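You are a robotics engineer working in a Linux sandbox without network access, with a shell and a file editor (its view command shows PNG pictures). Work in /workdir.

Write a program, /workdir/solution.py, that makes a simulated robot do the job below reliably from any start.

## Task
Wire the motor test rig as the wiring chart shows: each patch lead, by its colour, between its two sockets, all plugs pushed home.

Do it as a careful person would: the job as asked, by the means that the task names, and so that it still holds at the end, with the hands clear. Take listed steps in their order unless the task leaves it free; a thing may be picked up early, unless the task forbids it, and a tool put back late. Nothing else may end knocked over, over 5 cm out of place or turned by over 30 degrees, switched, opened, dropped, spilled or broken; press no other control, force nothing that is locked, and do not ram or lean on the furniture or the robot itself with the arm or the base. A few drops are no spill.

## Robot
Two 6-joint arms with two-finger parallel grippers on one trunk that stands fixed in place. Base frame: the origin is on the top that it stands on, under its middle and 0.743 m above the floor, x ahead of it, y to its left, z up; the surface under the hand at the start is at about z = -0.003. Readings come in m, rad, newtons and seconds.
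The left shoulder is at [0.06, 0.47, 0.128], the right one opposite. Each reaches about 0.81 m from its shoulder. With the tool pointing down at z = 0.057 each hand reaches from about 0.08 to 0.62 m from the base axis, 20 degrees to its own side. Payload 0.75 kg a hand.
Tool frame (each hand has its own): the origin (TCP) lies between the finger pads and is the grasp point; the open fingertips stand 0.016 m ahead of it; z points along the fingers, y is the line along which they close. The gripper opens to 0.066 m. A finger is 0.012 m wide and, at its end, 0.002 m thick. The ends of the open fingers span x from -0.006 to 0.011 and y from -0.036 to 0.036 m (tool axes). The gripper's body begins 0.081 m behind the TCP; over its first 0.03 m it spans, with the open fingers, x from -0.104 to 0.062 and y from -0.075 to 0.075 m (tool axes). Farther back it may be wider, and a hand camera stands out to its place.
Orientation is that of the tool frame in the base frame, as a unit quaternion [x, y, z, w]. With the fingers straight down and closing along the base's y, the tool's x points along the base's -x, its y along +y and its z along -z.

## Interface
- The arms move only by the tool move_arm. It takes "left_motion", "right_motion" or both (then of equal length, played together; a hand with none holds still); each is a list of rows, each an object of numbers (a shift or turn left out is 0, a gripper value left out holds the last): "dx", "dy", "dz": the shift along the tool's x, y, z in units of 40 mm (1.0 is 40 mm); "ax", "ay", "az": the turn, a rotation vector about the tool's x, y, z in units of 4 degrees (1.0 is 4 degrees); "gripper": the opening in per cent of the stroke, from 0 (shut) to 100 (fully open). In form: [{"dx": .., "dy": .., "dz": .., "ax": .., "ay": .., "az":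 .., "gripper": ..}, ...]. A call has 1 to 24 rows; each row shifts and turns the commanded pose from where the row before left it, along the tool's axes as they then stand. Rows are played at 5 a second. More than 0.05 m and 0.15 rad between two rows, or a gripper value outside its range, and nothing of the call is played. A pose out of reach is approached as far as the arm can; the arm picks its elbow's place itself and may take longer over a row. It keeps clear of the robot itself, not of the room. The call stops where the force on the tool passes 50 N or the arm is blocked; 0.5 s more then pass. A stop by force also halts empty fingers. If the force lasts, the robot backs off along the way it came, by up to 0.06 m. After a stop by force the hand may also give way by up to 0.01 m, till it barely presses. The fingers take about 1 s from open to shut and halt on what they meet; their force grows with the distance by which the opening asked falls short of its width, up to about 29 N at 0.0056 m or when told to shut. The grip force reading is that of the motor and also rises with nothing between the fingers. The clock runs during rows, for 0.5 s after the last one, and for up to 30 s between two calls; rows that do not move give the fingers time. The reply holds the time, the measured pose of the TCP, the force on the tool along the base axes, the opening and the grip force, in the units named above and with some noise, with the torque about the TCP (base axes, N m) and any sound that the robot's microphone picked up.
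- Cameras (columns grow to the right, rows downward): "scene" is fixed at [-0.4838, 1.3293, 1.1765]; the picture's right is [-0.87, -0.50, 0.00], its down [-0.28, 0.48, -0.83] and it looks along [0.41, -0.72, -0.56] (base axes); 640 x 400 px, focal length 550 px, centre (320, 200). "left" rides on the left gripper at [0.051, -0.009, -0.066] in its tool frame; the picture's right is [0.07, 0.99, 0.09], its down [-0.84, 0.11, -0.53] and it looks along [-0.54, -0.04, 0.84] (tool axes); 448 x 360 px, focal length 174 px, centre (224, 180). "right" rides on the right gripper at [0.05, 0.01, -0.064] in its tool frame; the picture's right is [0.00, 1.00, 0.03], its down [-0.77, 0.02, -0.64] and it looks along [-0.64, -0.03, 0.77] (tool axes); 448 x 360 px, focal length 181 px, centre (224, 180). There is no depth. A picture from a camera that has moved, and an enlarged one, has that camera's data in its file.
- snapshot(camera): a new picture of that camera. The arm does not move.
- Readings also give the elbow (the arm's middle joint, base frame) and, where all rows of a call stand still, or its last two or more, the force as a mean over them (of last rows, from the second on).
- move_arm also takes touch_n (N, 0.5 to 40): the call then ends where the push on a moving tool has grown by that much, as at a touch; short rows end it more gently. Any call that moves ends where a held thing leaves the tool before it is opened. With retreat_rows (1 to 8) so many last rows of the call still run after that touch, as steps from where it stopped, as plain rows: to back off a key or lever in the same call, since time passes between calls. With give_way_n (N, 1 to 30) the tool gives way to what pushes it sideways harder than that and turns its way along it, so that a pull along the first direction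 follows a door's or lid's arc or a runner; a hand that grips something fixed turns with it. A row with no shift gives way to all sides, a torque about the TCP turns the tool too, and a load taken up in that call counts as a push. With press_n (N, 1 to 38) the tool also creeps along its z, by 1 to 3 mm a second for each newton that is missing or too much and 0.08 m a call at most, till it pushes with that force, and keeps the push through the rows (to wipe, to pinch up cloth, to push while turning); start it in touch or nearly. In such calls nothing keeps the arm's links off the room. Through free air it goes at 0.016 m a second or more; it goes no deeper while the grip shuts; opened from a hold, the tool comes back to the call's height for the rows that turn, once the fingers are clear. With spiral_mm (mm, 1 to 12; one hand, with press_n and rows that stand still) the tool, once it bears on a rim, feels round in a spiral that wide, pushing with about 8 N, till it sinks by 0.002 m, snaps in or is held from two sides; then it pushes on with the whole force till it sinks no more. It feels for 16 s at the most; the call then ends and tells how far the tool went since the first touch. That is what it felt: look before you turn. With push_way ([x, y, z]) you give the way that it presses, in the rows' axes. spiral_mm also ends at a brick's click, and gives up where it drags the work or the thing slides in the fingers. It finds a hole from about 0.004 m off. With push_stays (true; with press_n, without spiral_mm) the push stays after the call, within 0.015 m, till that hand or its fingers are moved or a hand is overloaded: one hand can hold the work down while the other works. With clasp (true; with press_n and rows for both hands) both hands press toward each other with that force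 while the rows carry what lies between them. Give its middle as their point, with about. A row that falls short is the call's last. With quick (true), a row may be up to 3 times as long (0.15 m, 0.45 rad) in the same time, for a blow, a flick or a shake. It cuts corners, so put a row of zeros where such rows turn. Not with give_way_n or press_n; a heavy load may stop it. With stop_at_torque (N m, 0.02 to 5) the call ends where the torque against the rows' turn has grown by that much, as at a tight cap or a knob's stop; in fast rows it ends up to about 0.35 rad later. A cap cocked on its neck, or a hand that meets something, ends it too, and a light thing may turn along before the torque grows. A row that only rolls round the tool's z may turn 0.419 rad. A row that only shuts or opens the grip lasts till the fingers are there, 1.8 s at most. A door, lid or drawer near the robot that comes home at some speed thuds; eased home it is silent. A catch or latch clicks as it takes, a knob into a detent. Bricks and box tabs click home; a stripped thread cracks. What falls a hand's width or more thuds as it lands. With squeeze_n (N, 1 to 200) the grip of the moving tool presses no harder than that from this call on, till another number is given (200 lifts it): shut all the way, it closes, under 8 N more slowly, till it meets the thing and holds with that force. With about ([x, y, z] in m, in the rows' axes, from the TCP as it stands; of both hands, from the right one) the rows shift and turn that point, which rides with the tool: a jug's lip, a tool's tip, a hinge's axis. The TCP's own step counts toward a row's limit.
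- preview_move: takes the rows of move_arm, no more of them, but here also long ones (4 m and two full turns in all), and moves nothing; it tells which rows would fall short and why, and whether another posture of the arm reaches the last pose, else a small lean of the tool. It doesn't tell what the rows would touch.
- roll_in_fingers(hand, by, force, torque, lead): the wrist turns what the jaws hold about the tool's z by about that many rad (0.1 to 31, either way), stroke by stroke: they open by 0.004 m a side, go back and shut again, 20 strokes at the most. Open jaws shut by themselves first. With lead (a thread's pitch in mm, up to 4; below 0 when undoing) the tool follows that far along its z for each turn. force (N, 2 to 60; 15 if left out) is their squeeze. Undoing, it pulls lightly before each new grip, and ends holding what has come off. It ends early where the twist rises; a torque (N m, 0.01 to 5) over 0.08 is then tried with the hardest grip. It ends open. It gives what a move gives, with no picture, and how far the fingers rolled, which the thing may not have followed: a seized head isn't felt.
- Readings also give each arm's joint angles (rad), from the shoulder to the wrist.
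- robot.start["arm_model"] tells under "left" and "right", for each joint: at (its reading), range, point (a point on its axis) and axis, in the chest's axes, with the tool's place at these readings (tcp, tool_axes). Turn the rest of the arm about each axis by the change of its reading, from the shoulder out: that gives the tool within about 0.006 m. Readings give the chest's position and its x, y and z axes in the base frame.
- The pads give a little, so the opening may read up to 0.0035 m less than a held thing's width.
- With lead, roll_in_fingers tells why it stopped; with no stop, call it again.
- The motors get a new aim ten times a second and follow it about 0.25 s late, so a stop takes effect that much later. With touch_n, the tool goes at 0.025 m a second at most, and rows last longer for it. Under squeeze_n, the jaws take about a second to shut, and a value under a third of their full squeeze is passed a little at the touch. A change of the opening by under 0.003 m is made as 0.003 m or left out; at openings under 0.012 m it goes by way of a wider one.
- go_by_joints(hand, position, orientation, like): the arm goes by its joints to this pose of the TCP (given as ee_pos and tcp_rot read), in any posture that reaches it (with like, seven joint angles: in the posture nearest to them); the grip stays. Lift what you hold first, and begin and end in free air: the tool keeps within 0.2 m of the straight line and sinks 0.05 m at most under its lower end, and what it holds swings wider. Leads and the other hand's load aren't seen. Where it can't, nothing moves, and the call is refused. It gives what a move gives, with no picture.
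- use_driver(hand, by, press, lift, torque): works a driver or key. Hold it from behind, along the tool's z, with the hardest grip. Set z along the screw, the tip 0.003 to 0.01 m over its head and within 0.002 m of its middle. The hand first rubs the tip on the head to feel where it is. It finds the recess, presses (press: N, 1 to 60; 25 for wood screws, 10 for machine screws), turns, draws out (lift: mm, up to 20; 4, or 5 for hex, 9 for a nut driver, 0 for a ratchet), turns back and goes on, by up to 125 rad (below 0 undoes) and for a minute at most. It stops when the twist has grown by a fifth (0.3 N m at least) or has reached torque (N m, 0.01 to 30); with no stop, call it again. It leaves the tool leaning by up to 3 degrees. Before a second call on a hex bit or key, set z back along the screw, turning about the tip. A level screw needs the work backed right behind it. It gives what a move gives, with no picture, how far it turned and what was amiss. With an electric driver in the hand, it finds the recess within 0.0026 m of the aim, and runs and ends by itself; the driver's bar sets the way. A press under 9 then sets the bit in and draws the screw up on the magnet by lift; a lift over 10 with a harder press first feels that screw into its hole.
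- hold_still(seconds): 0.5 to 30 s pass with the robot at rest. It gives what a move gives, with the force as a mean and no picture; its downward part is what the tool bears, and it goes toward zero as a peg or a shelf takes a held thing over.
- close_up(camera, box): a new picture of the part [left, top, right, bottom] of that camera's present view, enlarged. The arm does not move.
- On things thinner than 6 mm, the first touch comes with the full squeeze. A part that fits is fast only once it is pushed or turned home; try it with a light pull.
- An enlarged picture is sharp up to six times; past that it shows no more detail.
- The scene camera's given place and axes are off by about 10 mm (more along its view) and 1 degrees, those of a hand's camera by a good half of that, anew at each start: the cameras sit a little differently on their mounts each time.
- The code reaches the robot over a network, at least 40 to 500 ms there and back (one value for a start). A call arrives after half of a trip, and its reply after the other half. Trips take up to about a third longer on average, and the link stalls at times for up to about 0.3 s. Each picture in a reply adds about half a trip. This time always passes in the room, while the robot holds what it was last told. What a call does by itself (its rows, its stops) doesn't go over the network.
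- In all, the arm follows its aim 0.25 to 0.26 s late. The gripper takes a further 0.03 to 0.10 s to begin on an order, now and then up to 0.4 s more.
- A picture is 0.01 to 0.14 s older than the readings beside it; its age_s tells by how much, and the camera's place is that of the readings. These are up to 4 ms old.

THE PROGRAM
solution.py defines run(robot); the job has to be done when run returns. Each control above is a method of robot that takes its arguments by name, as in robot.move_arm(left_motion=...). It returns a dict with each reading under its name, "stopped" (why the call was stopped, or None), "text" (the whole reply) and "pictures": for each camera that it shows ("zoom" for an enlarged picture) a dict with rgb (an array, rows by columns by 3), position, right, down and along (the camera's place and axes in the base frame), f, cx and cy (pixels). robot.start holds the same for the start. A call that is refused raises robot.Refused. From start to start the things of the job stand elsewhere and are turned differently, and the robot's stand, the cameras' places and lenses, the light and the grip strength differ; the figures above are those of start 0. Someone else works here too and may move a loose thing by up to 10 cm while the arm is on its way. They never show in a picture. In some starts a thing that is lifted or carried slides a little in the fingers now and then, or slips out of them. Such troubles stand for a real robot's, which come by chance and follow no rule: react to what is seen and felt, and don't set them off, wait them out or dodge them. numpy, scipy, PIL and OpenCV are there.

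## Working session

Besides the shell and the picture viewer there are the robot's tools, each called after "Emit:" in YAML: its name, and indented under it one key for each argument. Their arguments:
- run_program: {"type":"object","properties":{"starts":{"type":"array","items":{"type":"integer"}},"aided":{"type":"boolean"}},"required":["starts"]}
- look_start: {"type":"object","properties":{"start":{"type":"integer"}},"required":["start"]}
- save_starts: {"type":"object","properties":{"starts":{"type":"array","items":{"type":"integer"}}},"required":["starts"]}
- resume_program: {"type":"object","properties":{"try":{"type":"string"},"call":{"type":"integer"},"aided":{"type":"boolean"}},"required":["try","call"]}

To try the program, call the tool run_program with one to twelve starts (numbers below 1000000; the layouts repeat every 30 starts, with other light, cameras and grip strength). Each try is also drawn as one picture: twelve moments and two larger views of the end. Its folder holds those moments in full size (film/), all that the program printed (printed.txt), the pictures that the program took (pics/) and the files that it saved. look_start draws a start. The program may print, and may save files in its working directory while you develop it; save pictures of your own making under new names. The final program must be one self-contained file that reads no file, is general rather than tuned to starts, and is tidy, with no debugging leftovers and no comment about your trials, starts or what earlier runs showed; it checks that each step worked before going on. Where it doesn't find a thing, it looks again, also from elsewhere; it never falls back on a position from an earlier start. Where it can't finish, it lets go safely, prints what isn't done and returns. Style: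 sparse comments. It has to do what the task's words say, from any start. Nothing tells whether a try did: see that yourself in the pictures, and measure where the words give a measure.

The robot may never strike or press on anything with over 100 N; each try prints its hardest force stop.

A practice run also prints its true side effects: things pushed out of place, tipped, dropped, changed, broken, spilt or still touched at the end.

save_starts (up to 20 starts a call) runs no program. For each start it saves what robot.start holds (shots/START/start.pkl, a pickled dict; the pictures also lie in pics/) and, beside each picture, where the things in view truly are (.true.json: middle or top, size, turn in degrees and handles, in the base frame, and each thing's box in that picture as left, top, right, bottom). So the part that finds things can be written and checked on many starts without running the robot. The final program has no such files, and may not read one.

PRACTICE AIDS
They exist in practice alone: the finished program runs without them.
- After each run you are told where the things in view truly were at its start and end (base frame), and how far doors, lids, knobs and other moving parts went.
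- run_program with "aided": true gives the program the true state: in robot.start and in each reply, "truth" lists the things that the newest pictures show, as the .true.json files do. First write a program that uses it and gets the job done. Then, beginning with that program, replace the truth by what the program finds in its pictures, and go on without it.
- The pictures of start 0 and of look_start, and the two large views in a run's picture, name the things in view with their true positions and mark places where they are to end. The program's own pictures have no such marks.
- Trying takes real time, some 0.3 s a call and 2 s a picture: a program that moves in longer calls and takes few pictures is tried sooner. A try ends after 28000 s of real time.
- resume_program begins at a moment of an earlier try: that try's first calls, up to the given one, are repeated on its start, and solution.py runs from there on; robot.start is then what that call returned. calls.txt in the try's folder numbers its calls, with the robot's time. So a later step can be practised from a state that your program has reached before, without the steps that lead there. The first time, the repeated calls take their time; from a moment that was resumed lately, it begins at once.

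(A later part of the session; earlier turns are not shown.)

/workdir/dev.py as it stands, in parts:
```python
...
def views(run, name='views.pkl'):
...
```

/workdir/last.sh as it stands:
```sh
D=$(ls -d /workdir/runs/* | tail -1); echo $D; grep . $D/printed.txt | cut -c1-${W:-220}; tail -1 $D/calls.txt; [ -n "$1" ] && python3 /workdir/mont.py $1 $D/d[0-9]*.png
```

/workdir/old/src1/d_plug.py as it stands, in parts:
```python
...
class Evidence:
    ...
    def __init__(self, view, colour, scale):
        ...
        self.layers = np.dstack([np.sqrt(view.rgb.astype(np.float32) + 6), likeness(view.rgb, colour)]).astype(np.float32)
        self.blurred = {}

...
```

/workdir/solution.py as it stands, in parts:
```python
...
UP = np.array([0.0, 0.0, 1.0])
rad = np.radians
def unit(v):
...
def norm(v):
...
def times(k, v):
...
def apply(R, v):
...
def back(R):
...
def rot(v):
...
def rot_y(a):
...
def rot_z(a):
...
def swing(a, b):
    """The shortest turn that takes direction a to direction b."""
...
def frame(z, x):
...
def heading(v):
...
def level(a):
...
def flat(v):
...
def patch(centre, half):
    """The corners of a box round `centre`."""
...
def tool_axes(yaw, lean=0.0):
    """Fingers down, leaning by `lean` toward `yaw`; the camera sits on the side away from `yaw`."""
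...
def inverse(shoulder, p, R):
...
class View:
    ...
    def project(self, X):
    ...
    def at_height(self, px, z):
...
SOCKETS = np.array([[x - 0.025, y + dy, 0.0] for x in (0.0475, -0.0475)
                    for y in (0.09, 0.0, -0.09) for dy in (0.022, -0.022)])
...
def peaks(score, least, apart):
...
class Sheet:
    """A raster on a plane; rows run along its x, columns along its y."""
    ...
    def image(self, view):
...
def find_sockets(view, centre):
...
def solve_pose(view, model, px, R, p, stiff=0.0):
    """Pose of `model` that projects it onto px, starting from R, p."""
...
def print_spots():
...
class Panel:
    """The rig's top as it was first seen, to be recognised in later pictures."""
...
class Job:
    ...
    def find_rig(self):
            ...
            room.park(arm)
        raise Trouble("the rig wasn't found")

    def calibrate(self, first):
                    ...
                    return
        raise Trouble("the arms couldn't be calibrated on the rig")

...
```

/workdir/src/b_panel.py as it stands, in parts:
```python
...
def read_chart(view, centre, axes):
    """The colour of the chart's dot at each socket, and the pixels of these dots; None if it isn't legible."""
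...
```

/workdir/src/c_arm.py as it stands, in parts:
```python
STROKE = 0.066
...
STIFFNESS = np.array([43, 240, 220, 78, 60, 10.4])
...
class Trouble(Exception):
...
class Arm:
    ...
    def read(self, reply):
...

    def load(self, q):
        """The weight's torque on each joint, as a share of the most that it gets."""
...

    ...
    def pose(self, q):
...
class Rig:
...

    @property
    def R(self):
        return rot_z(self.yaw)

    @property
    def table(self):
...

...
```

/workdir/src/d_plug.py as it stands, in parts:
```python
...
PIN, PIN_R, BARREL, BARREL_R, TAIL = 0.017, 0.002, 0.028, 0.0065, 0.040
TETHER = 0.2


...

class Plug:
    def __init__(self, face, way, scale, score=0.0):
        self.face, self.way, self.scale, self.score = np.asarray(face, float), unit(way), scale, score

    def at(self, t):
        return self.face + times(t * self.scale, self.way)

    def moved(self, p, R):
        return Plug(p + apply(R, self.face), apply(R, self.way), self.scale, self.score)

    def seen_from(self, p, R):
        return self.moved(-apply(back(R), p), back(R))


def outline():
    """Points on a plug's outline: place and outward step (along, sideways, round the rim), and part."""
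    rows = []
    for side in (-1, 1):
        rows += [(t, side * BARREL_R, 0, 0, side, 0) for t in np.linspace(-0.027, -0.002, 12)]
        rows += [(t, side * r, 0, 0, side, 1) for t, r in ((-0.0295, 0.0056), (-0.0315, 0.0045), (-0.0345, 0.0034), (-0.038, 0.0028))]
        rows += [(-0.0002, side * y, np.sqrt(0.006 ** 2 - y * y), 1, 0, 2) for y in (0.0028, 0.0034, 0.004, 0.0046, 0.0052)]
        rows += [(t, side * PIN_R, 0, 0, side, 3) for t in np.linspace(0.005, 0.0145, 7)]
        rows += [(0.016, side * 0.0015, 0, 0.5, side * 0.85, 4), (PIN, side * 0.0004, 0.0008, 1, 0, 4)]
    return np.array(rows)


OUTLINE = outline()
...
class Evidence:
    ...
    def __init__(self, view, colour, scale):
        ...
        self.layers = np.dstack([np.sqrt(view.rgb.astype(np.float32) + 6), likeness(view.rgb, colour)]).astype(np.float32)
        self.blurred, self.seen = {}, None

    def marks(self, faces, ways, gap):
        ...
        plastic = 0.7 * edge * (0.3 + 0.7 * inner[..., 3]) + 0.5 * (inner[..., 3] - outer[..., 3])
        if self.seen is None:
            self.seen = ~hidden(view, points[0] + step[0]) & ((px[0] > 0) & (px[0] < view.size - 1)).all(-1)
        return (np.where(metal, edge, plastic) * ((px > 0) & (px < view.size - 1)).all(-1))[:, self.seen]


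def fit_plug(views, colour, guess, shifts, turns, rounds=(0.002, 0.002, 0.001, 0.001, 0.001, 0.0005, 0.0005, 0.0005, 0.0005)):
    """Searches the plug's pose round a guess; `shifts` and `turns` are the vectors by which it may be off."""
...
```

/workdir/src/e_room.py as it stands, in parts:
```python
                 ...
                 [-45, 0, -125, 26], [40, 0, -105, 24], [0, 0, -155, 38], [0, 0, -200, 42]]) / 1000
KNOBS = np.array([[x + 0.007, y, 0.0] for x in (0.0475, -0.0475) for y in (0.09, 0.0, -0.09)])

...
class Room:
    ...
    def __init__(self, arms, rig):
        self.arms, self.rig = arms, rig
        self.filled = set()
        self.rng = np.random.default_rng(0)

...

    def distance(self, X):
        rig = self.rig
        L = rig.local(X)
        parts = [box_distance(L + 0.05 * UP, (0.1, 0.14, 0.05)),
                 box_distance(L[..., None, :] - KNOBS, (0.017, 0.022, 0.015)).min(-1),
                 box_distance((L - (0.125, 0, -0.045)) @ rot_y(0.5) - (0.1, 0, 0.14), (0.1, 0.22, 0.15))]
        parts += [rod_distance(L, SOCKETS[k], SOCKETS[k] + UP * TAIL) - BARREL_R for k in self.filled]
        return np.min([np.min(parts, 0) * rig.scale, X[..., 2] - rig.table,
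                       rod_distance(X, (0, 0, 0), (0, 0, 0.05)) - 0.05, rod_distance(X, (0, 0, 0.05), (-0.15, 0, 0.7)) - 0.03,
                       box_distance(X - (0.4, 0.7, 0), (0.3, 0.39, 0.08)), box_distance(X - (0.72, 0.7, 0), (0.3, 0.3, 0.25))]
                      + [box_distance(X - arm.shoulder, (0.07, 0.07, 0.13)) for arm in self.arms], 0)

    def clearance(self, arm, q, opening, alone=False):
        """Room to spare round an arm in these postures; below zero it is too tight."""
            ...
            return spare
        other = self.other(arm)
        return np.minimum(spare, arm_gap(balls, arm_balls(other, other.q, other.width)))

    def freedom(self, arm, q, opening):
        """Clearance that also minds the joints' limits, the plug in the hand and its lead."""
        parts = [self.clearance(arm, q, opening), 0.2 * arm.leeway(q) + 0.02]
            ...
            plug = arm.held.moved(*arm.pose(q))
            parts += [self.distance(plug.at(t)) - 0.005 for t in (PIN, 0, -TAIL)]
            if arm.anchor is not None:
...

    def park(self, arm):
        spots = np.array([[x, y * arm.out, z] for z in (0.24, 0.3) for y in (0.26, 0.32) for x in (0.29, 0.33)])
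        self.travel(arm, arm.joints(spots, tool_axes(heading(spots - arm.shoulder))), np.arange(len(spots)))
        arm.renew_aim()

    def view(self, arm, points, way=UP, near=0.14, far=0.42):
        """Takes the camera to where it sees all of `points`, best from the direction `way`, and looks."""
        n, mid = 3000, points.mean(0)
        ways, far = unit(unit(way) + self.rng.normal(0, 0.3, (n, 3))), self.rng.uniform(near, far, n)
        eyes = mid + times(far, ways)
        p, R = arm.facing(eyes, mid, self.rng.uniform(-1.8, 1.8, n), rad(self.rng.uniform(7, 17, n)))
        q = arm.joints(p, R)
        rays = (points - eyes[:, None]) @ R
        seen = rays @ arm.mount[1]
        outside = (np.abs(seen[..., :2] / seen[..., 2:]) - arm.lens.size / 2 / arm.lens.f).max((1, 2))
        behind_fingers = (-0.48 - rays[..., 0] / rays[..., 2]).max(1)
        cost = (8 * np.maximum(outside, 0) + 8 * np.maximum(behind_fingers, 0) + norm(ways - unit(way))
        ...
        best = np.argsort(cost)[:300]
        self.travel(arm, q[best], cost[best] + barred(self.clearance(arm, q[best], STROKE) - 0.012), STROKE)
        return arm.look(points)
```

View /workdir/tmp/a.png

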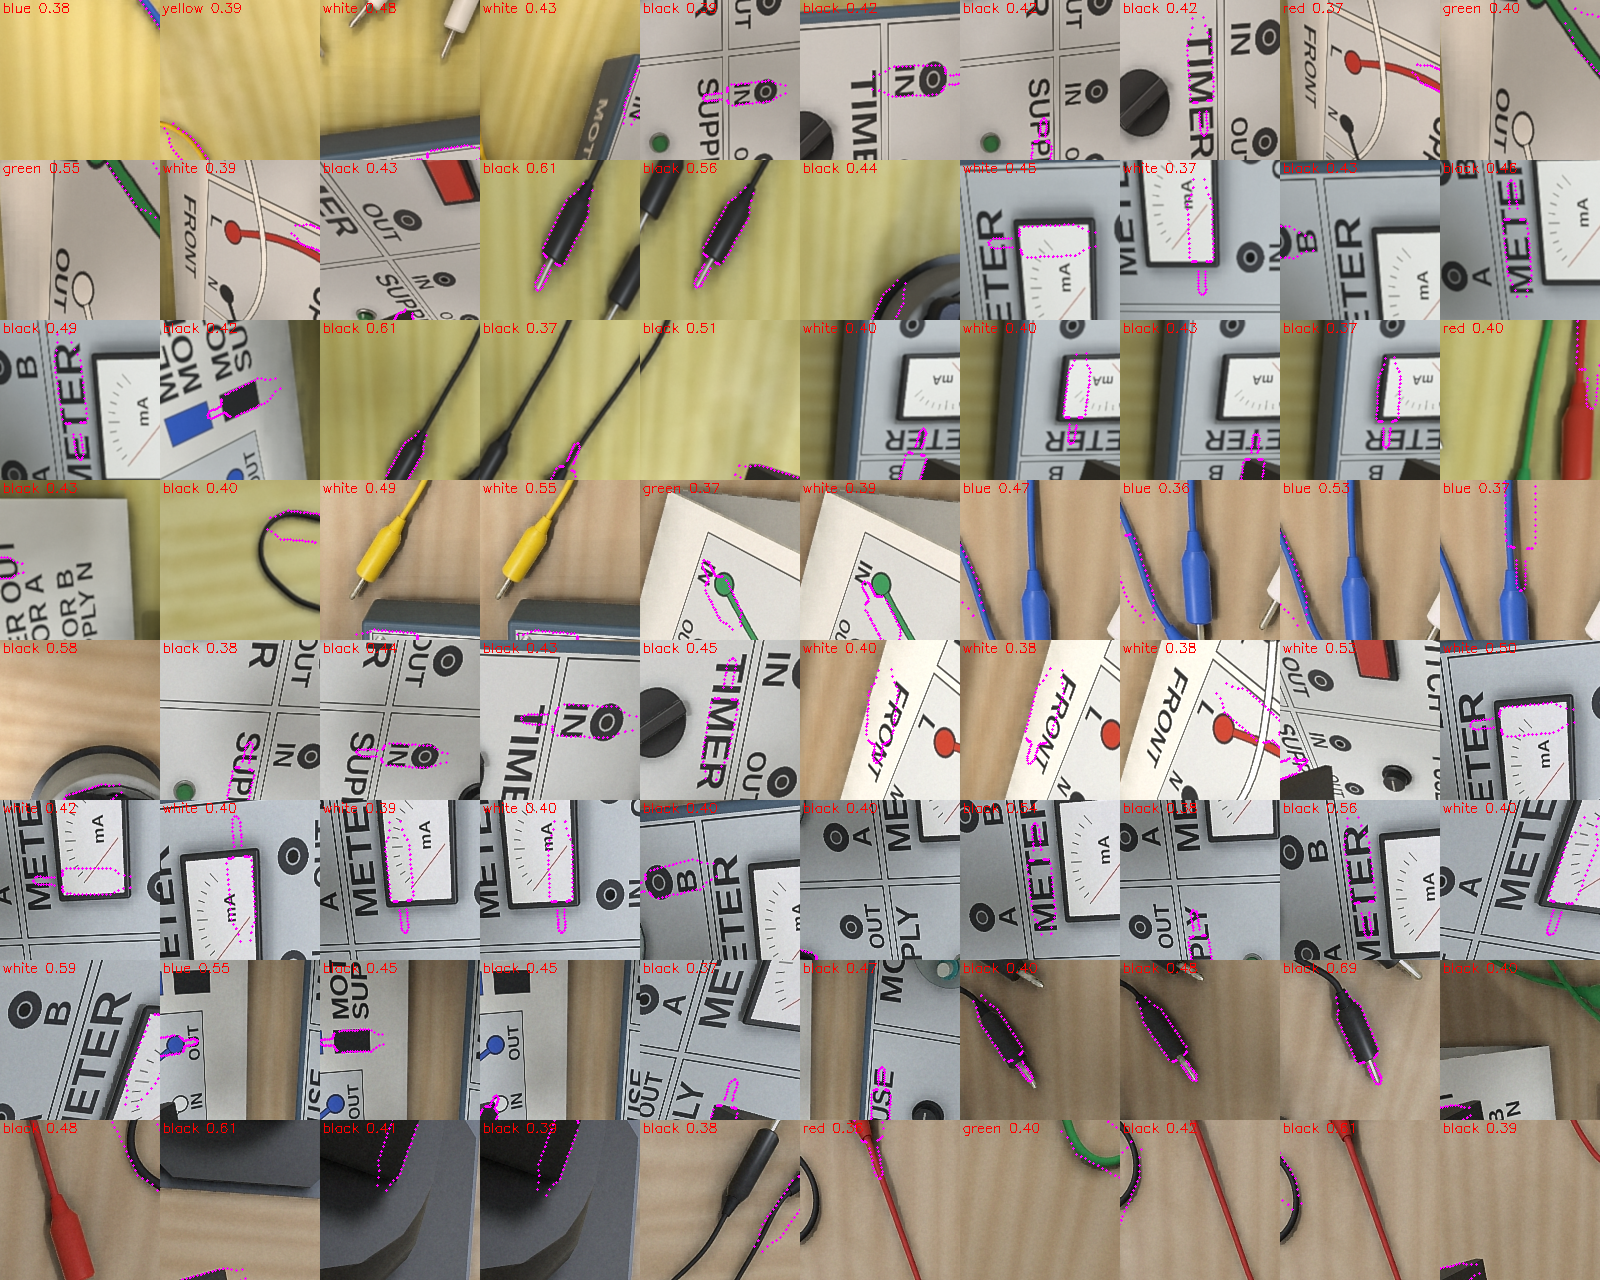

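```bash
cd /workdir && mkdir -p old/src2 && cp src/*.py old/src2/ && python3 - <<'E'
s=open('src/d_plug.py').read()
a=s.index('def fit_plug')
s=s[:a]+'''def fit_plug(views, guess, shifts, turns):
    """Searches the plug's pose round a guess; `shifts` and `turns` are the vectors by which it may be off."""
    evidence = [Evidence(view, guess.colour, guess.scale) for view in views]
    # Two cameras never quite agree; the second one gives way.
    discord = 0.0008 * unit(np.cross(guess.face - views[0].p, guess.face - views[-1].p))
    shifts, swings = np.array(shifts), np.cross(turns, guess.way)
    n, size = len(shifts), len(shifts) + len(swings) + 1
    best, mean, cov = np.zeros(size), np.zeros(size), np.eye(size)
    rng = np.random.default_rng(0)
    for k, gap in enumerate([0.002] * 2 + [0.001] * 3 + [0.0005] * 4):
        x = np.vstack([mean, best, rng.multivariate_normal(mean, cov, 1500 if k == 0 else 400)])
        ways = unit(guess.way + x[:, n:-1] @ swings)
        faces = guess.at(-0.008) + x[:, :n] @ shifts + 0.008 * guess.scale * ways
        marks = np.hstack([e.marks(faces + j * x[:, -1:] * discord, ways, gap) for j, e in enumerate(evidence)])
        scores = marks.sum(1) / max(marks.shape[1], 15)
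        order = np.argsort(0.002 * np.sum(x * x, 1) - scores)[:25]
        best, mean, cov = x[order[0]], x[order[:12]].mean(0), 1.2 * np.cov(x[order].T) + 0.05 * cov
    return Plug(guess.colour, faces[order[:6]].mean(0), ways[order[:6]].mean(0), guess.scale, scores[order[0]])


def solid(view, plug):
    """Whether the picture holds the whole plug and shows its colour all over its body."""
    side = unit(np.cross(plug.way, plug.face - view.p))
    body = plug.at(np.linspace(-0.03, -0.003, 10))[:, None] + times(np.linspace(-0.004, 0.004, 5), side)
    ends = view.project(plug.at(np.array([PIN, -TAIL])))
    like = likeness(sample(view.rgb, view.project(body)), plug.colour)
    return ((ends > 0) & (ends < view.size)).all() and np.percentile(like, 28) > 0.45


def barrels(view, colour, centre, scale):
    """Plugs that the picture might show on the level of `centre`; they may point either way."""
    sheet = Sheet(centre, np.eye(3) * scale, (0.16, 0.16), 0.001)
    rgb, inside = sheet.image(view)
    like = likeness(rgb, colour)
    ways, cells, scores = level(np.arange(18) * np.pi / 18), np.moveaxis(np.mgrid[-17:18, -17:18], 0, -1), []
    for x, y, _ in ways:
        along, across = cells @ (x, y), cells @ (-y, x)
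        strips = [ramp(np.abs(along), 13, 12) * ramp(np.abs(across - k), 2.3, 1.3) for k in (-9.5, -3.5, 3.5, 9.5)]
        left, a, b, right = [cv2.filter2D(like, -1, strip / strip.sum()) for strip in strips]
        scores.append(np.minimum(a, b) - (left + right) / 2)
    score, turn = np.max(scores, 0) * ndimage.binary_erosion(inside, iterations=8), np.argmax(scores, 0)
    found = sorted(map(tuple, np.round(peaks(score, 0.15, 15)).astype(int)), key=lambda cell: -score[cell])
    return [Plug(colour, sheet.world(cell) - MIDDLE * scale * ways[turn[cell]], ways[turn[cell]], scale) for cell in found]


def fit_lying(view, guess, slack=1.0):
    side = np.cross(UP, guess.way)
    shifts = [0.003 * slack * guess.way, 0.0012 * slack ** 2 * side, 0.0015 * unit(view.p - guess.face)]
    return fit_plug([view], guess, shifts, [0.1 * UP, 0.04 * side])
'''
a=s.index('class Plug'); b=s.index('def outline')
s=s[:a]+'''class Plug:
    def __init__(self, colour, face, way, scale, score=0.0):
        self.colour, self.face, self.way, self.scale, self.score = colour, np.asarray(face, float), unit(way), scale, score

    def at(self, t):
        return self.face + times(t * self.scale, self.way)

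    def moved(self, p, R):
        return Plug(self.colour, p + apply(R, self.face), apply(R, self.way), self.scale, self.score)

    def seen_from(self, p, R):
        return self.moved(-apply(back(R), p), back(R))

    def reversed(self):
        return Plug(self.colour, self.at(2 * MIDDLE), -self.way, self.scale)

    def surroundings(self, margin=0.012):
        return np.vstack([patch(self.at(t), margin) for t in (PIN, -TAIL)])

    def grasp(self, across, angle, along, depth):
        """Tool pose that closes `across` the plug at `along`, the fingers at `angle` to its axis and `depth` past it."""
        R = frame(self.way, np.cross(across, self.way)) @ rot_y(-angle)
        return self.at(along) - R[..., 0] * 0.0035 - times(0.016 - depth, R[..., 2]), R


'''+s[b:]
s=s.replace("TETHER = 0.2\n","MIDDLE = -0.015\n# A lead's length between its plugs' tails, and how far apart these are taken.\nLEAD, TETHER = 0.27, 0.21\n")
s=s.replace("self.blurred, self.seen = {}, None","self.blurred = {}")
s=s.replace('''        if self.seen is None:
            self.seen = ~hidden(view, points[0] + step[0]) & ((px[0] > 0) & (px[0] < view.size - 1)).all(-1)
        return (np.where(metal, edge, plastic) * ((px > 0) & (px < view.size - 1)).all(-1))[:, self.seen]''','''        inside = ((px > 0) & (px < view.size - 1)).all(-1)
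        return (np.where(metal, edge, plastic) * inside)[:, inside[0] & ~hidden(view, points[0] + step[0])]''')
open('src/d_plug.py','w').write(s)

s=open('src/c_arm.py').read()
s=s.replace('''    def load(self, q):''','''    @property
    def plug(self):
        return self.held.moved(self.p, self.R)

    def load(self, q):''')
open('src/c_arm.py','w').write(s)

s=open('src/e_room.py').read()
s=s.replace('''        self.filled = set()
''','''        self.filled, self.chart = set(), None
''')
a=s.index('    def distance'); b=s.index('    def clearance')
s=s[:a]+'''    def distance(self, X):
        rig = self.rig
        L = rig.local(X)
        p, R, size = self.chart or (rig.world((0.19, 0.065, 0.07)), rig.R @ CHART_LEAN, 1.05)
        parts = [box_distance(L + 0.05 * UP, (0.1, 0.14, 0.05)), box_distance(L[..., None, :] - KNOBS, (0.016, 0.02, 0.014)).min(-1)]
        parts += [rod_distance(L, SOCKETS[k], SOCKETS[k] + UP * TAIL) - BARREL_R for k in self.filled]
        return np.min([np.min(parts, 0) * rig.scale, X[..., 2] - rig.table,
                       box_distance((X - p) @ R / size - (0.02, -0.065, -0.07), (0.155, 0.21, 0.07)),
                       rod_distance(X, (0, 0, 0), (0, 0, 0.05)) - 0.05, rod_distance(X, (0, 0, 0.05), (-0.15, 0, 0.7)) - 0.03,
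                       box_distance(X - (0.4, 0.7, 0), (0.3, 0.39, 0.08)), box_distance(X - (0.72, 0.7, 0), (0.3, 0.3, 0.25))]
                      + [box_distance(X - arm.shoulder, (0.07, 0.07, 0.13)) for arm in self.arms], 0)

'''+s[b:]
s=s.replace("KNOBS = np","CHART_LEAN = rot_y(rad(-60))\nKNOBS = np")
s=s.replace("            parts += [self.distance(plug.at(t)) - 0.005 for t in (PIN, 0, -TAIL)]","            parts += [self.distance(plug.at(t)) - r for t, r in ((PIN, PIN_R), (0, BARREL_R), (-TAIL, BARREL_R))]")
s=s.replace('''        self.travel(arm, q[best], cost[best] + barred(self.clearance(arm, q[best], STROKE) - 0.012), STROKE)
''','''        other = self.other(arm)
        sight, (centres, radii) = mid + times(np.arange(0.02, near, 0.012), ways[best, None]), arm_balls(other, other.q, other.width)
        blocked = np.minimum(self.distance(sight), (norm(sight[..., None, :] - centres) - radii).min(-1)).min(1) < 0.008
        self.travel(arm, q[best], cost[best] + 2 * blocked + barred(self.clearance(arm, q[best], STROKE) - 0.012), STROKE)
''')
s=s.replace('''    def park(self, arm):
        spots = np.array([[x, y * arm.out, z] for z in (0.24, 0.3) for y in (0.26, 0.32) for x in (0.29, 0.33)])
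        self.travel(arm, arm.joints(spots, tool_axes(heading(spots - arm.shoulder))), np.arange(len(spots)))
        arm.renew_aim()
''','''    def park(self, arm):
        spots = np.array([[x, y * arm.out, z] for z in (0.24, 0.3) for y in (0.26, 0.32) for x in (0.29, 0.33)])
        if norm(arm.p - spots[0]) > 0.02:
            self.travel(arm, arm.joints(spots, tool_axes(heading(spots - arm.shoulder))), np.arange(len(spots)))
            arm.renew_aim()

    def carry(self, arm, tail):
        """Takes the tail of the held plug to a place, in whatever attitude comes easiest."""
        n = 3000
        turn, lean, roll = self.rng.uniform((-0.6, 0, -np.pi), (0.6, 1.6, np.pi), (n, 3)).T
        R = tool_axes(heading(tail - arm.shoulder) + turn, lean) @ rot_z(roll)
        q = arm.joints(tail - apply(R, arm.held.at(-TAIL)), R)
        cost = norm(q - arm.q) + barred(arm.leeway(q) - 0.08)
        best = np.argsort(cost)[:200]
        self.travel(arm, q[best], cost[best] + barred(self.freedom(arm, q[best], arm.width).min(0)))
''')
open('src/e_room.py','w').write(s)
E
cat > src/f_job.py <<'E'


# Camera places round the rig from which an arm is calibrated: ahead, toward its own side, up, and the hand's roll.
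STATIONS = ((-0.02, 0.06, 0.24, 0.8), (-0.14, 0.05, 0.19, 2.0), (-0.15, 0.16, 0.2, 0.9), (-0.07, 0.2, 0.15, 0.0),
            (0.02, 0.17, 0.22, -0.7), (-0.03, 0.14, 0.24, -2.0), (-0.12, 0.08, 0.17, -1.0), (-0.06, 0.09, 0.14, 0.2))


class Bench:
    """Finds out where things are."""

    def __init__(self, robot):
        self.arms = self.left, self.right = [Arm(robot, "left"), Arm(robot, "right")]
        self.left.pair = self.right.pair = self.arms
        self.rig = Rig()
        self.room = Room(self.arms, self.rig)
        self.rng = self.room.rng
        self.wiring, self.loose = [], []

    def nearest(self, X):
        return sorted(self.arms, key=lambda arm: norm(X - arm.shoulder))

    def socket(self, k):
        return self.rig.world(SOCKETS[k])

    def find_rig(self):
        rig, room = self.rig, self.room
        for arm in (self.right, self.left):
            for x, y in ((0.32, -0.06), (0.39, -0.06), (0.25, -0.06), (0.32, 0.08), (0.32, -0.2), (0.46, 0.0)):
                guess = np.array([x, y, 0.04])
                view = room.view(arm, patch(guess, (0.11, 0.24, 0)))
                px = find_sockets(view, guess)
                if px is None:
                    continue
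                R, p, _ = solve_pose(view, SOCKETS, px, np.eye(3), guess)
                view = room.view(arm, p + patch(0, (0.105, 0.145, 0)) @ R.T)
                px = find_sockets(view, p)
                if px is None:
                    continue
                R, p, _ = solve_pose(view, SOCKETS, px, np.eye(3), p)
                quarters = [arm.look(p + patch(mid, (0.05, 0.07, 0)) @ R.T) for mid in patch(0, (0.048, 0.068, 0))[::2]]
                rig.panel, rig.yaw = Panel([view] + quarters, R, p), heading(R[:, 0])
                rig.p = view.at_height(view.project(p), guess[2])
                rig.scale = norm(rig.p - view.p) / norm(p - view.p)
                return arm
            room.park(arm)
        raise Trouble("the rig wasn't found")

    def calibrate(self, first):
        rig, room, sightings = self.rig, self.room, []
        for _ in range(3):
            for arm in (first, room.other(first)):
                for ahead, aside, up, roll in STATIONS:
                    shift = self.rng.normal(0, 0.04, (300, 3))
                    q = arm.joints(*arm.facing(rig.p + (ahead, aside * arm.out, up) + shift, rig.p, roll * arm.out))
                    cost = norm(shift) + barred(arm.leeway(q) - 0.05) + barred(room.clearance(arm, q, STROKE) - 0.015)
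                    if np.isfinite(cost).any():
                        room.travel(arm, q, cost)
                        sightings += filter(None, [rig.sight(arm.look(), 0.06)])
                room.park(arm)
            if all(sum(s[0].arm is arm for s in sightings) >= 6 for arm in self.arms):
                if calibrate(self.arms, sightings, rig) < 0.001:
                    return
        raise Trouble("the arms couldn't be calibrated on the rig")

    def find_chart(self):
        rig, room = self.rig, self.room
        for arm in (self.right, self.left):
            for x, y in ((0.24, 0.06), (0.24, 0.14), (0.24, -0.03), (0.33, 0.06), (0.18, 0.06)):
                guess, axes = rig.world((x, y, 0.06)), rig.R @ CHART_LEAN
                view = room.view(arm, guess + patch(0, (0.1, 0.2, 0)) @ axes.T, axes[:, 2])
                found = read_chart(view, guess, axes)
                if found:
                    self.wiring, px = found
                    R, p, _ = solve_pose(view, SOCKETS, px, axes, guess)
                    size = (rig.table - view.p[2]) / (p - 0.134 * R[:, 0] - view.p)[2]
                    room.chart = view.p + size * (p - view.p), R, size
                    return
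            room.park(arm)
        raise Trouble("the chart couldn't be read")

    def prepare(self):
        for arm in self.arms:
            arm.renew_aim()
            self.room.park(arm)
        self.calibrate(self.find_rig())
        self.find_chart()

    def plugs_in(self, view, colour, centre):
        """The plugs of one colour that a picture shows lying on the table or on the rig."""
        rig, found = self.rig, []
        for floor in (rig.table, rig.p[2]):
            guesses = barrels(view, colour, flat(centre) + UP * (floor + BARREL_R * rig.scale), rig.scale)
            gaps = [self.room.distance(np.linspace(guess.at(MIDDLE), view.p, 40)) for guess in guesses]
            for guess in [guess for guess, gap in zip(guesses, gaps) if gap.min() > 0 and gap[0] < 0.012][:6]:
                plug = max(fit_lying(view, guess), fit_lying(view, guess.reversed()), key=lambda fit: fit.score)
                if plug.score > 0.42 and solid(view, plug):
                    found.append(plug)
        return [a for a in found if not any(norm(a.at(MIDDLE) - b.at(MIDDLE)) < 0.011 and b.score > a.score for b in found)]

    def survey(self, spot, colours):
        arm, other = self.nearest(spot)
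        self.room.park(other)
        view = self.room.view(arm, patch(spot, (0.09, 0.09, 0)))
        found = [plug for colour in colours for plug in self.plugs_in(view, colour, spot)]
        self.loose = found + [plug for plug in self.loose if plug.colour not in colours or norm(plug.face - spot) > 0.1]
        return found

    def find(self, colour, anchor):
        """Loose plugs of a colour: where they were last seen, else anywhere that they can be."""
        rig = self.rig
        hints = [plug.at(MIDDLE) for plug in self.loose if plug.colour == colour]
        spots = np.array([[x, y, rig.table] for x in (0.13, 0.28, 0.43) for y in (0.21, 0.06, -0.09, -0.24, -0.37)])
        spots += flat(self.rng.normal(0, 0.015, 3))
        spots[:, 2] = np.where(self.room.distance(spots + 0.03 * UP) < 0, rig.p[2], rig.table)
        if anchor is not None:
            spots = spots[norm(flat(spots - anchor)) < LEAD + 0.1]
        order = norm(spots - hints[0]) if hints else np.abs(np.abs(spots[:, 1] + 0.03) - 0.24)
        for k, spot in enumerate([*hints, *spots[np.argsort(order)]]):
            unplaced = {c for j, c in enumerate(self.wiring) if j not in self.room.filled and k >= len(hints)}
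            found = [plug for plug in self.survey(spot, {colour} | unplaced) if plug.colour == colour]
            if found:
                return found
        raise Trouble(f"no loose {colour} plug was found")

    def measure(self, arm, views):
        """Finds how the plug sits in the fingers."""
        guess = arm.plug
        for slide, pivot in ((0.002, 0.1), (0.006, 0.4)):
            plug = fit_plug(views, guess, arm.R.T * [[slide], [0.0007], [slide]],
                            [arm.R[:, 1] * pivot, np.cross(arm.R[:, 1], guess.way) * 0.02])
            if slide == 0.002 or plug.score > arm.held.score + 0.03:
                arm.held = plug.seen_from(arm.p, arm.R)
        if arm.held.score < 0.36:
            raise Trouble(f"the plug isn't seen in the {arm.side} hand")

    def register(self, view, k):
        """Shifts a picture's camera so that it shows socket k just where the rig is known to have it."""
        rig = self.rig
        sighting = rig.sight(view, 0.012)
        if sighting:
            _, mid, seen, axes, _ = sighting
            shift = self.socket(k) - view.p - rig.scale * view.R @ (seen + axes @ (SOCKETS[k] - mid))
            view.p = view.p + shift
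        return view

    def standing(self, views, k):
        """The plug in socket k, if the pictures show one."""
        guess = Plug(self.wiring[k], self.socket(k) + 0.003 * UP, -UP, self.rig.scale)
        plug = fit_plug(views, guess, np.diag([0.0002, 0.0002, 0.004]), np.eye(3)[:2] * 0.01)
        return plug if plug.score > 0.36 else None
E
cat > src/g_job.py <<'E'


# One hand takes a plug across, near its face; the other takes it over from behind and plugs it in.
FRONT_GRIP, REAR_GRIP, REAR_ANGLE = -0.004, -0.0135, rad(18)
PLUGGING_REACH = 0.6


class Job(Bench):
    def plugger(self, k, giver=None):
        """The arm that is to fill socket k; not `giver`, if that can be."""
        able = [arm for arm in self.arms if arm is not giver and norm(flat(self.socket(k) - arm.shoulder)) < PLUGGING_REACH]
        return min(able or self.arms, key=lambda arm: norm(self.socket(k) - arm.shoulder))

    def free_spot(self, k, picker, colour):
        """A clear place on the table, near socket k and in the picker's reach."""
        spots = self.rng.uniform((0.05, -0.25, self.rig.table), (0.4, 0.25, self.rig.table), (2000, 3))
        cost = (norm(spots - self.socket(k)) + 0.3 * np.abs(spots[:, 1]) + 3 * np.maximum(norm(flat(spots - picker.shoulder)) - 0.51, 0)
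                + 6 * np.maximum(0.08 - box_distance(flat(self.rig.local(spots)), (0.1, 0.14, 1)), 0) + 6 * np.maximum(0.13 - norm(spots), 0))
        for plug in self.loose:
            cost += 4 * (plug.colour != colour) * np.maximum(0.08 - norm(spots - plug.at(MIDDLE)), 0)
        return spots[cost.argmin()]

    def plan_pick(self, arm, plug, anyhow):
        """Cost and kind of the best grasp on a lying plug; unless `anyhow`, one that leaves room for the other hand."""
        n = 1500
        side, tilt = self.rng.choice((-1, 1), n), self.rng.normal(0, 0.25, n)
        slant = rad(self.rng.uniform(*((20, 140) if anyhow else (80, 125)), n))
        along = self.rng.uniform(-0.024 if anyhow else FRONT_GRIP, FRONT_GRIP, n)
        across = times(side, apply(rot(times(tilt, plug.way)), unit(np.cross(UP, plug.way))))
        p, R = plug.grasp(across, -side * slant, along, 0.005 - 0.008 * np.abs(tilt))
        q = arm.joints(p + 0.003 * UP, R)
        leeway = np.minimum(arm.leeway(q), arm.leeway(arm.joints(p + 0.05 * UP, R)))
        cost = (2 * np.abs(tilt) + np.abs(slant - rad(100)) + 0.1 * np.abs(q[:, 5]) + 3 * np.maximum(0.2 - leeway, 0)
                + 20 * anyhow * np.abs(along - MIDDLE) + barred(leeway) + barred(0.45 - np.abs(tilt)))
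        best = np.argsort(cost)[:500]
        spare = self.room.clearance(arm, q[best], 0.02, alone=True)
        cost = cost[best] + barred(spare)
        k = best[cost.argmin()]
        return cost.min(), (across[k], -side[k] * slant[k], along[k], 0.005 - 0.008 * abs(tilt[k]))

    def take_hold(self, arm, plug, low=0.009, high=0.0135):
        arm.grip(0, squeeze_n=200)
        if not low < arm.width / plug.scale < high:
            raise Trouble(f"the {arm.side} hand missed the plug")
        held = plug.seen_from(arm.p, arm.R)
        arm.held = Plug(plug.colour, held.face * (1, 0, 1), held.way * (1, 0, 1), plug.scale)

    def let_go(self, arm):
        arm.held = arm.anchor = None
        arm.grip(0.024)
        arm.line(arm.p - 0.04 * arm.R[:, 2], step=0.012)

    def pick(self, arm, plug, grasp):
        opening = 2 * BARREL_R * plug.scale + 0.007
        p, R = plug.grasp(*grasp)
        self.room.park(self.room.other(arm))
        self.room.travel(arm, arm.joints(p - times(np.array([0.07, 0.05, 0.03]), R[:, 2]), R), np.arange(3), 0.03)
        arm.line(p - 0.03 * R[:, 2], R)
        view = arm.look(plug.surroundings(0.02))
        plug = fit_lying(view, plug, 1.5)
        if plug.score < 0.42:
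            raise Trouble("the plug isn't where it was")
        p, R = plug.grasp(*grasp)
        arm.line(p - 0.014 * R[:, 2], R, opening=opening)
        arm.settle(p - 0.014 * R[:, 2], R, within=0.0012, height=0.002, tries=6)
        arm.line(p + 0.001 * UP, R, step=0.004)
        arm.settle(p, R, within=0.0012, tries=5)
        self.take_hold(arm, plug)
        arm.line(arm.p + 0.05 * UP, step=0.012)

    def trail(self, arm, spot):
        """Lifts the lead till it hangs free, and lays its other plug down at `spot`."""
        rig, colour = self.rig, arm.held.colour
        length = (LEAD + TAIL + PIN) * rig.scale
        high = UP * (rig.p[2] + length + 0.07)
        self.room.carry(arm, flat(0.8 * arm.p + 0.2 * spot) + high)
        self.room.carry(arm, flat(spot) + high)
        self.loose = [Plug(colour, spot, UP, rig.scale)] + [plug for plug in self.loose if plug.colour != colour]
        self.room.carry(arm, spot + UP * (length - 0.02))
        self.room.carry(arm, spot + UP * (length - 0.12) + 0.04 * unit(flat(rig.p - spot)))

    def lay_down(self, arm, spot):
        n = 3000
        turn, lean, roll = self.rng.uniform((-np.pi, 0, -np.pi), (np.pi, 0.7, np.pi), (n, 3)).T
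        R = tool_axes(turn, lean) @ rot_z(roll)
        plug, shift = arm.held.moved(0, R), flat(self.rng.normal(0, 0.02, (n, 3)))
        lowest = np.min([plug.at(PIN)[:, 2] - PIN_R, plug.at(-TAIL)[:, 2] - BARREL_R, plug.face[:, 2] - BARREL_R], 0)
        q = arm.joints(spot + shift - flat(plug.face) + times(0.004 - lowest, UP), R)
        cost = 10 * norm(shift) + np.abs(plug.way[:, 2]) + np.abs(R[:, 2, 1]) + 0.1 * norm(q - arm.q) + barred(arm.leeway(q))
        best = np.argsort(cost)[:400]
        self.room.travel(arm, q[best], cost[best] + barred(self.room.freedom(arm, q[best], 0.024).min(0)))
        self.loose.insert(0, arm.plug)
        self.let_go(arm)

    def plan_pass(self, giver, taker, near, far_end):
        """Postures of both arms in which the taker reaches the plug from behind, past its lead; with their cost."""
        room, n = self.room, 30000
        place = near + self.rng.uniform((-0.12, -0.14, -0.05), (0.12, 0.14, 0.08), (n, 3))
        turn, lean, roll = self.rng.uniform((-1.3, 0.2, -np.pi), (1.3, 1.4, np.pi), (n, 3)).T
        R = tool_axes(heading(place - giver.shoulder) + turn, lean) @ rot_z(roll)
        p = place - apply(R, giver.held.face)
        p2, R2 = giver.held.moved(p, R).grasp(self.rng.normal(size=(n, 3)), REAR_ANGLE, self.rear_grip(giver), 0)
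        k = np.flatnonzero((giver.leeway(inverse(giver.shoulder, p, R)) > 0.03) & (taker.leeway(inverse(taker.shoulder, p2, R2)) > 0.03))[:2500]
        plug, p2, R2 = giver.held.moved(p[k], R[k]), p2[k], R2[k]
        q, q2 = giver.joints(p[k], R[k]), taker.joints(p2, R2)
        gap = arm_gap(*[(centres[:, radii > 0.01], radii[radii > 0.01])
                        for centres, radii in (arm_balls(giver, q, 0.024), arm_balls(taker, q2, 0.026))])
        leeway = np.min([giver.leeway(q), taker.leeway(q2), taker.leeway(taker.joints(p2 - 0.06 * R2[..., 2], R2))], 0)
        spare = np.min([room.clearance(giver, q, 0.024, True), room.clearance(taker, q2, 0.026, True), room.distance(plug.at(PIN)) - 0.01], 0)
        slack = TETHER * plug.scale - norm(plug.at(-TAIL) - far_end)
        droop = (0.6 * unit(far_end - plug.at(-TAIL)) - UP)[:, None] @ R2 @ rot_y(REAR_ANGLE)
        cost = (2 * norm(place[k] - near) - 20 * np.minimum(gap, 0.015) - 2 * np.minimum(leeway, 0.2) - 10 * np.minimum(spare, 0.03)
                + np.abs(droop[:, 0, 1]) - 0.5 * np.minimum(np.abs(droop[:, 0, 0]), 0.6) - 8 * np.minimum(slack, 0.02)
                + 0.05 * (np.abs(q) + np.abs(q2))[:, [3, 5]].sum(1) + barred(np.min([gap, leeway, spare], 0)))
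        return q, R2[..., 1], cost + barred(slack if giver.anchor is not None else 0)

    def rear_grip(self, giver):
        """Where along the plug the taker's fingertips stay clear of the giver's."""
        edges = np.array([[-0.002, 0, 0.016], [0.0085, 0, 0.016], [-0.006, 0, 0.005], [0.011, 0, 0.005]])
        along = min(((edges - giver.held.face) @ giver.held.way).min() / giver.held.scale - 0.002, REAR_GRIP)
        if along < -0.021:
            raise Trouble("too little of the plug is free for the other hand")
        return along

    def hand_over(self, giver, taker, near, far_end):
        self.measure(giver, [giver.look(giver.plug.surroundings())])
        postures, across, cost = self.plan_pass(giver, taker, near, far_end)
        across = across[self.room.travel(giver, postures, cost)]
        view = giver.look(giver.plug.surroundings())
        self.measure(giver, [view])
        p, R = giver.plug.grasp(across, REAR_ANGLE, self.rear_grip(giver), 0)
        self.room.travel(taker, taker.joints(p - 0.06 * R[:, 2], R), opening=0.034)
        taker.line(p - 0.03 * R[:, 2], R, step=0.012)
        plug = fit_plug([taker.look(giver.plug.surroundings()), view], giver.plug, np.eye(3) * 0.002,
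                        [giver.R[:, 1] * 0.08, np.cross(giver.R[:, 1], giver.plug.way) * 0.03])
        if plug.score < 0.36:
            raise Trouble("the plug to be taken over isn't seen")
        giver.held = plug.seen_from(giver.p, giver.R)
        p, R = plug.grasp(across, REAR_ANGLE, self.rear_grip(giver), 0)
        taker.line(p - 0.003 * R[:, 2], R, step=0.008, opening=0.026)
        taker.settle(p, R, tries=8)
        self.take_hold(taker, plug)
        taker.anchor = giver.anchor
        self.let_go(giver)
        self.measure(taker, [arm.look(plug.surroundings()) for arm in (taker, giver)])

    def come_over(self, arm, held, face, opening=None):
        """Takes the hand to above where `held` would stand upright with its face at `face`, and gives that pose."""
        R = rot_z(np.linspace(-np.pi, np.pi, 72)) @ swing(held.way, -UP)
        p = face - apply(R, held.face)
        q = arm.joints(p, R)
        cost = (0.15 * np.abs(q[:, 5]) - np.minimum(arm.leeway(q), 0.4) + barred(arm.leeway(arm.joints(p + 0.04 * UP, R)) + 0.1)
                - 100 * np.minimum(self.room.clearance(arm, q, 0.022, alone=True), 0.001))
        lifts = np.array([[0.1], [0.07], [0.04]])
        above = np.vstack([arm.joints(p + lift * UP, R) for lift in lifts])
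        cost = (cost - 5 * lifts).ravel() + barred(self.room.freedom(arm, above, 0.022).min(0))
        k = self.room.travel(arm, above, cost, opening) % len(p)
        return p[k], R[k]

    def watch(self, arm, k):
        """Takes an arm's camera to where it sees socket k from the side."""
        X = self.socket(k)
        return self.register(self.room.view(arm, patch(X + 0.02 * UP, (0.04, 0.04, 0.03)), unit(flat(arm.shoulder - X)) + 0.8 * UP), k)

    def socket_views(self, arm, k):
        area = patch(self.socket(k) + 0.02 * UP, (0.04, 0.04, 0.03))
        return [self.register(each.look(area), k) for each in (arm, self.room.other(arm))]

    def enter(self, arm, k):
        """Sets the pin of the held plug into the mouth of socket k."""
        X, pin = self.socket(k), PIN * self.rig.scale
        p, R = self.come_over(arm, arm.held, X)
        arm.line(p + UP * (pin + 0.008), R, step=0.012)
        self.watch(self.room.other(arm), k)
        for attempt in range(8):
            self.measure(arm, self.socket_views(arm, k))
            if abs(np.arctan2(arm.held.way[0], arm.held.way[2]) - REAR_ANGLE) > rad(20):
                raise Trouble("the plug has turned in the fingers")
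            R, tip = swing(R @ arm.held.way, -UP) @ R, arm.held.at(PIN)
            p = X - R @ tip + 0.0003 * max(attempt - 1, 0) * level(2.4 * attempt)
            arm.settle(p + 0.003 * UP, R, tip, 0.0007, 0.0015)
            arm.line(flat(arm.p) + UP * (p[2] - 0.006), step=0.002)
            if arm.plug.at(PIN)[2] < X[2] - 0.002:
                return R
            arm.line(p + 0.006 * UP, R, step=0.004)
        raise Trouble("the pin didn't find its socket")

    def push(self, arm, R, k, forces):
        """Pushes the held plug down, rocking it a little, till it snaps in."""
        X, tip = self.socket(k), arm.held.at(PIN)
        mouth, out = flat(arm.plug.at(PIN)), unit(flat(X - arm.shoulder))
        t = np.arange(1, 9) * np.pi / 4
        for j, force in enumerate(forces):
            rocked = rot((0.012 + 0.002 * j) * (times(np.sin(t), out) + times(np.sin(2 * t), np.cross(UP, out)))) @ R
            q = arm.joints(mouth + UP * arm.plug.at(PIN) - rocked @ tip + times(0.0015 * np.sin(3 * t), out), rocked)
            arm.play(arm.ahead(q, np.eye(6)[1]) - force * arm.levers(tip)[2] / STIFFNESS)
            snapped = "snap" in arm.reply["text"]
            if snapped or arm.plug.face[2] < X[2] - 0.003:
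                break
        arm.play([arm.ahead(arm.joints(mouth + UP * arm.plug.at(PIN) - R @ tip, R), 0)])
        return snapped

    def leave(self, arm):
        arm.held = arm.anchor = None
        arm.grip(0.022)
        arm.line(arm.p + 0.02 * UP, step=0.008)
        arm.line(arm.p - 0.05 * arm.R[:, 2], step=0.012)

    def plug_in(self, k, mate):
        """One attempt at bringing a plug into socket k; `mate` is the socket of the lead's other end."""
        room, colour = self.room, self.wiring[k]
        anchor = self.socket(mate) + UP * TAIL if mate in room.filled else None
        plugs = self.find(colour, anchor)
        for anyhow in (False, True):
            options = [(*self.plan_pick(arm, plug, anyhow), arm, plug) for plug in plugs for arm in self.arms
                       if anyhow or self.plugger(k, arm) is not arm]
            cost, grasp, giver, plug = min(options, key=lambda option: option[0] - 2 * option[3].score + self.rng.uniform(0, 0.3))
            if np.isfinite(cost):
                break
        else:
            raise Trouble("the plug lies where it can't be grasped")
        self.pick(giver, plug, grasp)
        giver.anchor, far_end = anchor, anchor
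        if anchor is None:
            far_end = self.free_spot(k, room.other(self.plugger(k if anyhow else mate)), colour)
            self.trail(giver, far_end)
        if anyhow:
            return self.lay_down(giver, self.free_spot(k if anchor is None else mate, room.other(self.plugger(k)), None))
        taker = room.other(giver)
        near = (self.socket(k) + far_end) * (0.5, 0.25, 0) + UP * (self.rig.p[2] + 0.11)
        self.hand_over(giver, taker, near, far_end)
        R = self.enter(taker, k)
        self.push(taker, R, k, (4, 8, 12, 15, 18, 21, 24, 26, 28, 28))
        self.standing(self.socket_views(taker, k), k)
        self.leave(taker)
        room.filled.add(k)
E
cat > exp/common.py <<'E'
import pickle, time, traceback, functools
np.set_printoptions(precision=3, suppress=True, linewidth=200)
class Spy:
    def __init__(self, robot): self.r = robot; self.start = robot.start; self.Refused = robot.Refused; self.n = 0; self.last = robot.start
    def __getattr__(self, name):
        def f(**kw):
            self.n += 1; self.last = r = getattr(self.r, name)(**kw)
            extra = [l for l in r['text'].split('\n') if l and not l.startswith(('left', 'right', 'chest', 'time'))]
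            if name in ('move_arm', 'go_by_joints') and (r['stopped'] or any('heard' in l for l in extra)): log('   !', r['stopped'], [l for l in extra if 'heard' in l])
            if 'time_s' in r: self.t = r['time_s']
            return r
        return f
SPY = [None]
def log(*a): print('[%d %.0fs]' % (SPY[0].n, SPY[0].__dict__.get('t', 0)), *a)
def run(robot):
    SPY[0] = Spy(robot)
    try: main(SPY[0])
    except Exception: log(traceback.format_exc())
    finally: print('\n' * 2500)
NPIC = [0]
def draw(view, plugs, name=None):
    im = view.rgb[..., ::-1].copy()
    for plug in plugs:
        sight = unit(plug.face - view.p); side = unit(np.cross(plug.way, sight)); rim = np.cross(plug.way, side); rim *= np.sign(rim @ np.cross(sight, side))
        X = plug.face + plug.scale * OUTLINE[:, :3] @ np.stack([plug.way, side, rim])
        for x, h in zip(view.project(X), hidden(view, X + 0.0005 * OUTLINE[:, 4:5] * side)):
            if np.abs(x).max() < 5000: cv2.circle(im, tuple(int(k) for k in np.round(x * 4)), 4, (255, 255, 0) if h else (255, 0, 255), -1, shift=2)
    if name: NPIC[0] += 1; cv2.imwrite('d%04d_%d_%s.jpg' % (SPY[0].n, NPIC[0] % 10, name), im, [1, 88])
    return im
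def show(h): return 'face %s beta %.1f wy %.3f score %.2f' % ((h.face * 1000).round(1), np.degrees(np.arctan2(h.way[0], h.way[2])), h.way[1], h.score)
def world(p): return '%s %s %s %.2f' % (p.colour, p.at(-.0115), p.way.round(2), p.score)
def after(owner, name, hook):
    f = getattr(owner, name) if owner else globals()[name]
    def g(*a, **kw):
        r = f(*a, **kw); hook(r, *a, **kw); return r
    setattr(owner, name, g) if owner else globals().__setitem__(name, g)
def before(owner, name, hook):
    f = getattr(owner, name)
    def g(*a, **kw):
        hook(*a, **kw); return f(*a, **kw)
    setattr(owner, name, g)
def scene(tag):
    r = SPY[0].close_up(camera='scene', box=[170, 90, 450, 265])['pictures']['zoom']; cv2.imwrite('d%04d_%s.jpg' % (SPY[0].n, tag), np.asarray(r['rgb'], np.uint8)[..., ::-1])
def dump(views, tag, **more):
    pickle.dump(dict(views=[{k: getattr(v, k) for k in ('R', 'p', 'f', 'c', 'size', 'hands')} | dict(jpg=cv2.imencode('.jpg', v.rgb, [1, 96])[1]) for v in views], **more), open('v%04d_%s.pkl' % (SPY[0].n, tag), 'wb'))
def save_state(job):
    rig = job.rig
    st = dict(e=[a.errors for a in job.arms], rig=(rig.p, rig.yaw, rig.scale), panel=cv2.imencode('.jpg', rig.panel.rgb, [1, 85])[1], room=dict(filled=job.room.filled, chart=job.room.chart),
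              job={k: v for k, v in job.__dict__.items() if k in ('wiring', 'home')}, loose=[p.__dict__ for p in job.loose], n=SPY[0].n)
    pickle.dump(st, open('state%04d.pkl' % SPY[0].n, 'wb'))
def restore(robot):
    robot.start = START; robot.n = STATE['n']; job = Job(robot); r = robot.hold_still(seconds=0.5); rig = job.rig
    for a, e in zip(job.arms, STATE['e']): a.errors = e; a.read(r); a.renew_aim()
    rig.p, rig.yaw, rig.scale = STATE['rig']; job.room.__dict__.update(STATE['room']); job.__dict__.update(STATE['job']); job.loose = [Plug(*[d[k] for k in ('colour', 'face', 'way', 'scale', 'score')]) for d in STATE['loose']]
    rig.panel = Panel.__new__(Panel); rig.panel.sheet = Sheet(np.zeros(3), np.eye(3), (0.115, 0.155), 0.0005); rig.panel.rgb = cv2.imdecode(STATE['panel'], 1); rig.panel.spots = print_spots()
    return job
def begin(robot):
    if 'STATE' in globals(): return restore(robot)
    job = Job(robot); job.prepare(); log('prepared', job.rig.p, job.rig.yaw, job.rig.scale); return job
E
cat > exp/hooks.py <<'E'
import sys
def _fit(r, views, guess, *a):
    who = sys._getframe(2).f_code.co_name
    if who == 'fit_lying': who = sys._getframe(3).f_code.co_name
    if who in ('pick', 'hand_over', 'standing'):
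        log('  fit', who, world(r), 'moved', (1000 * (r.face - guess.face)).round(1)); [draw(v, [r], who) for v in views]; dump(views, who, guess=guess.__dict__, fit=r.__dict__)
after(None, 'fit_plug', _fit)
def _measure(f):
    def g(self, arm, views):
        guess = arm.plug
        try: f(self, arm, views)
        finally: log('  held', arm.side, show(arm.held)); [draw(v, [arm.plug], 'held') for v in views]; dump(views, 'held', guess=guess.__dict__, fit=arm.plug.__dict__, R=arm.R)
    return g
Bench.measure = _measure(Bench.measure)
def _reg(f):
    def g(self, view, k):
        p = view.p; r = f(self, view, k); log('  reg', view.arm.side, 'FAIL' if view.p is p else (1000 * (view.p - p)).round(1)); return r
    return g
Bench.register = _reg(Bench.register)
LAST = [None]
after(Arm, 'look', lambda r, *a: LAST.__setitem__(0, r))
after(Bench, 'survey', lambda r, self, spot, colours: (log(' survey', spot, [world(p) for p in r]), draw(LAST[0], r, 'survey'), dump([LAST[0]], 'survey', spot=spot)))
before(Job, 'plug_in', lambda self, k, mate: (log('PLUG_IN', k, self.wiring[k]), save_state(self)))
before(Job, 'pick', lambda self, arm, plug, g: log(' pick', arm.side, world(plug), 'tilt %.0f beta %.0f along %.4f' % (np.degrees(np.arcsin(g[0][2])), np.degrees(g[1]), g[2])))
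after(Arm, 'grip', lambda r, arm, opening, **kw: opening == 0 and log('  shut', arm.side, arm.width, arm.squeeze))
after(Job, 'trail', lambda r, self, arm, spot: log(' trailed', spot))
after(Job, 'lay_down', lambda r, self, arm, spot: log(' laid', spot))
after(Job, 'plan_pass', lambda r, self, A, *a: log(' pass options', np.isfinite(r[2]).sum(), 'cost %.2f' % r[2].min(initial=9), len(r[2]) and world(A.held.moved(*A.pose(r[0][r[2].argmin()])))))
after(Job, 'enter', lambda r, self, arm, k: log(' entered', (1000 * (arm.plug.at(PIN) - self.socket(k))).round(1)))
after(Job, 'push', lambda r, self, arm, R, k, forces: log(' pushed', r, (1000 * (arm.plug.face - self.socket(k))).round(1)))
after(Arm, 'settle', lambda r, arm, p, R, *a, **kw: r or log('  unsettled', (1000 * (arm.p - p)).round(1)))
E
cat > exp/f1.py <<'E'
def main(robot):
    job = begin(robot)
    for k, mate in ((6, 1), (1, 6)):
        if k not in job.room.filled: job.plug_in(k, mate); scene('done')
    for a in job.arms: job.room.park(a)
    save_state(job)
E
cat > mkres.py <<'E'
import sys,pickle,base64,zlib,numpy as np,re,os
run=sys.argv[1]; s=int(re.search(r'start(\d+)',run).group(1))
d=pickle.load(open(f'shots/{s}/start.pkl','rb'))
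for p in d['pictures'].values(): p['rgb']=np.zeros_like(p['rgb'])
print('import base64,zlib\nSTART=pickle.loads(zlib.decompress(base64.b64decode(%r)))'%base64.b64encode(zlib.compress(pickle.dumps(d))))
print('STATE=pickle.loads(base64.b64decode(%r))'%base64.b64encode(open(run+'/state%04d.pkl'%int(sys.argv[2]),'rb').read()))
E
cat > build.sh <<'E'
# build.sh exp [run call]
cd /workdir; cat src/*.py exp/common.py exp/hooks.py exp/$1.py > solution.py; [ -n "$2" ] && python3 mkres.py runs/$2 $3 >> solution.py; python3 -c "exec(open('/workdir/solution.py').read())"
E
sed -i 's/d\[0-9\]\*.png/d[0-9]*.jpg/' last.sh; sh build.sh f1
```

```text
(no output)
```

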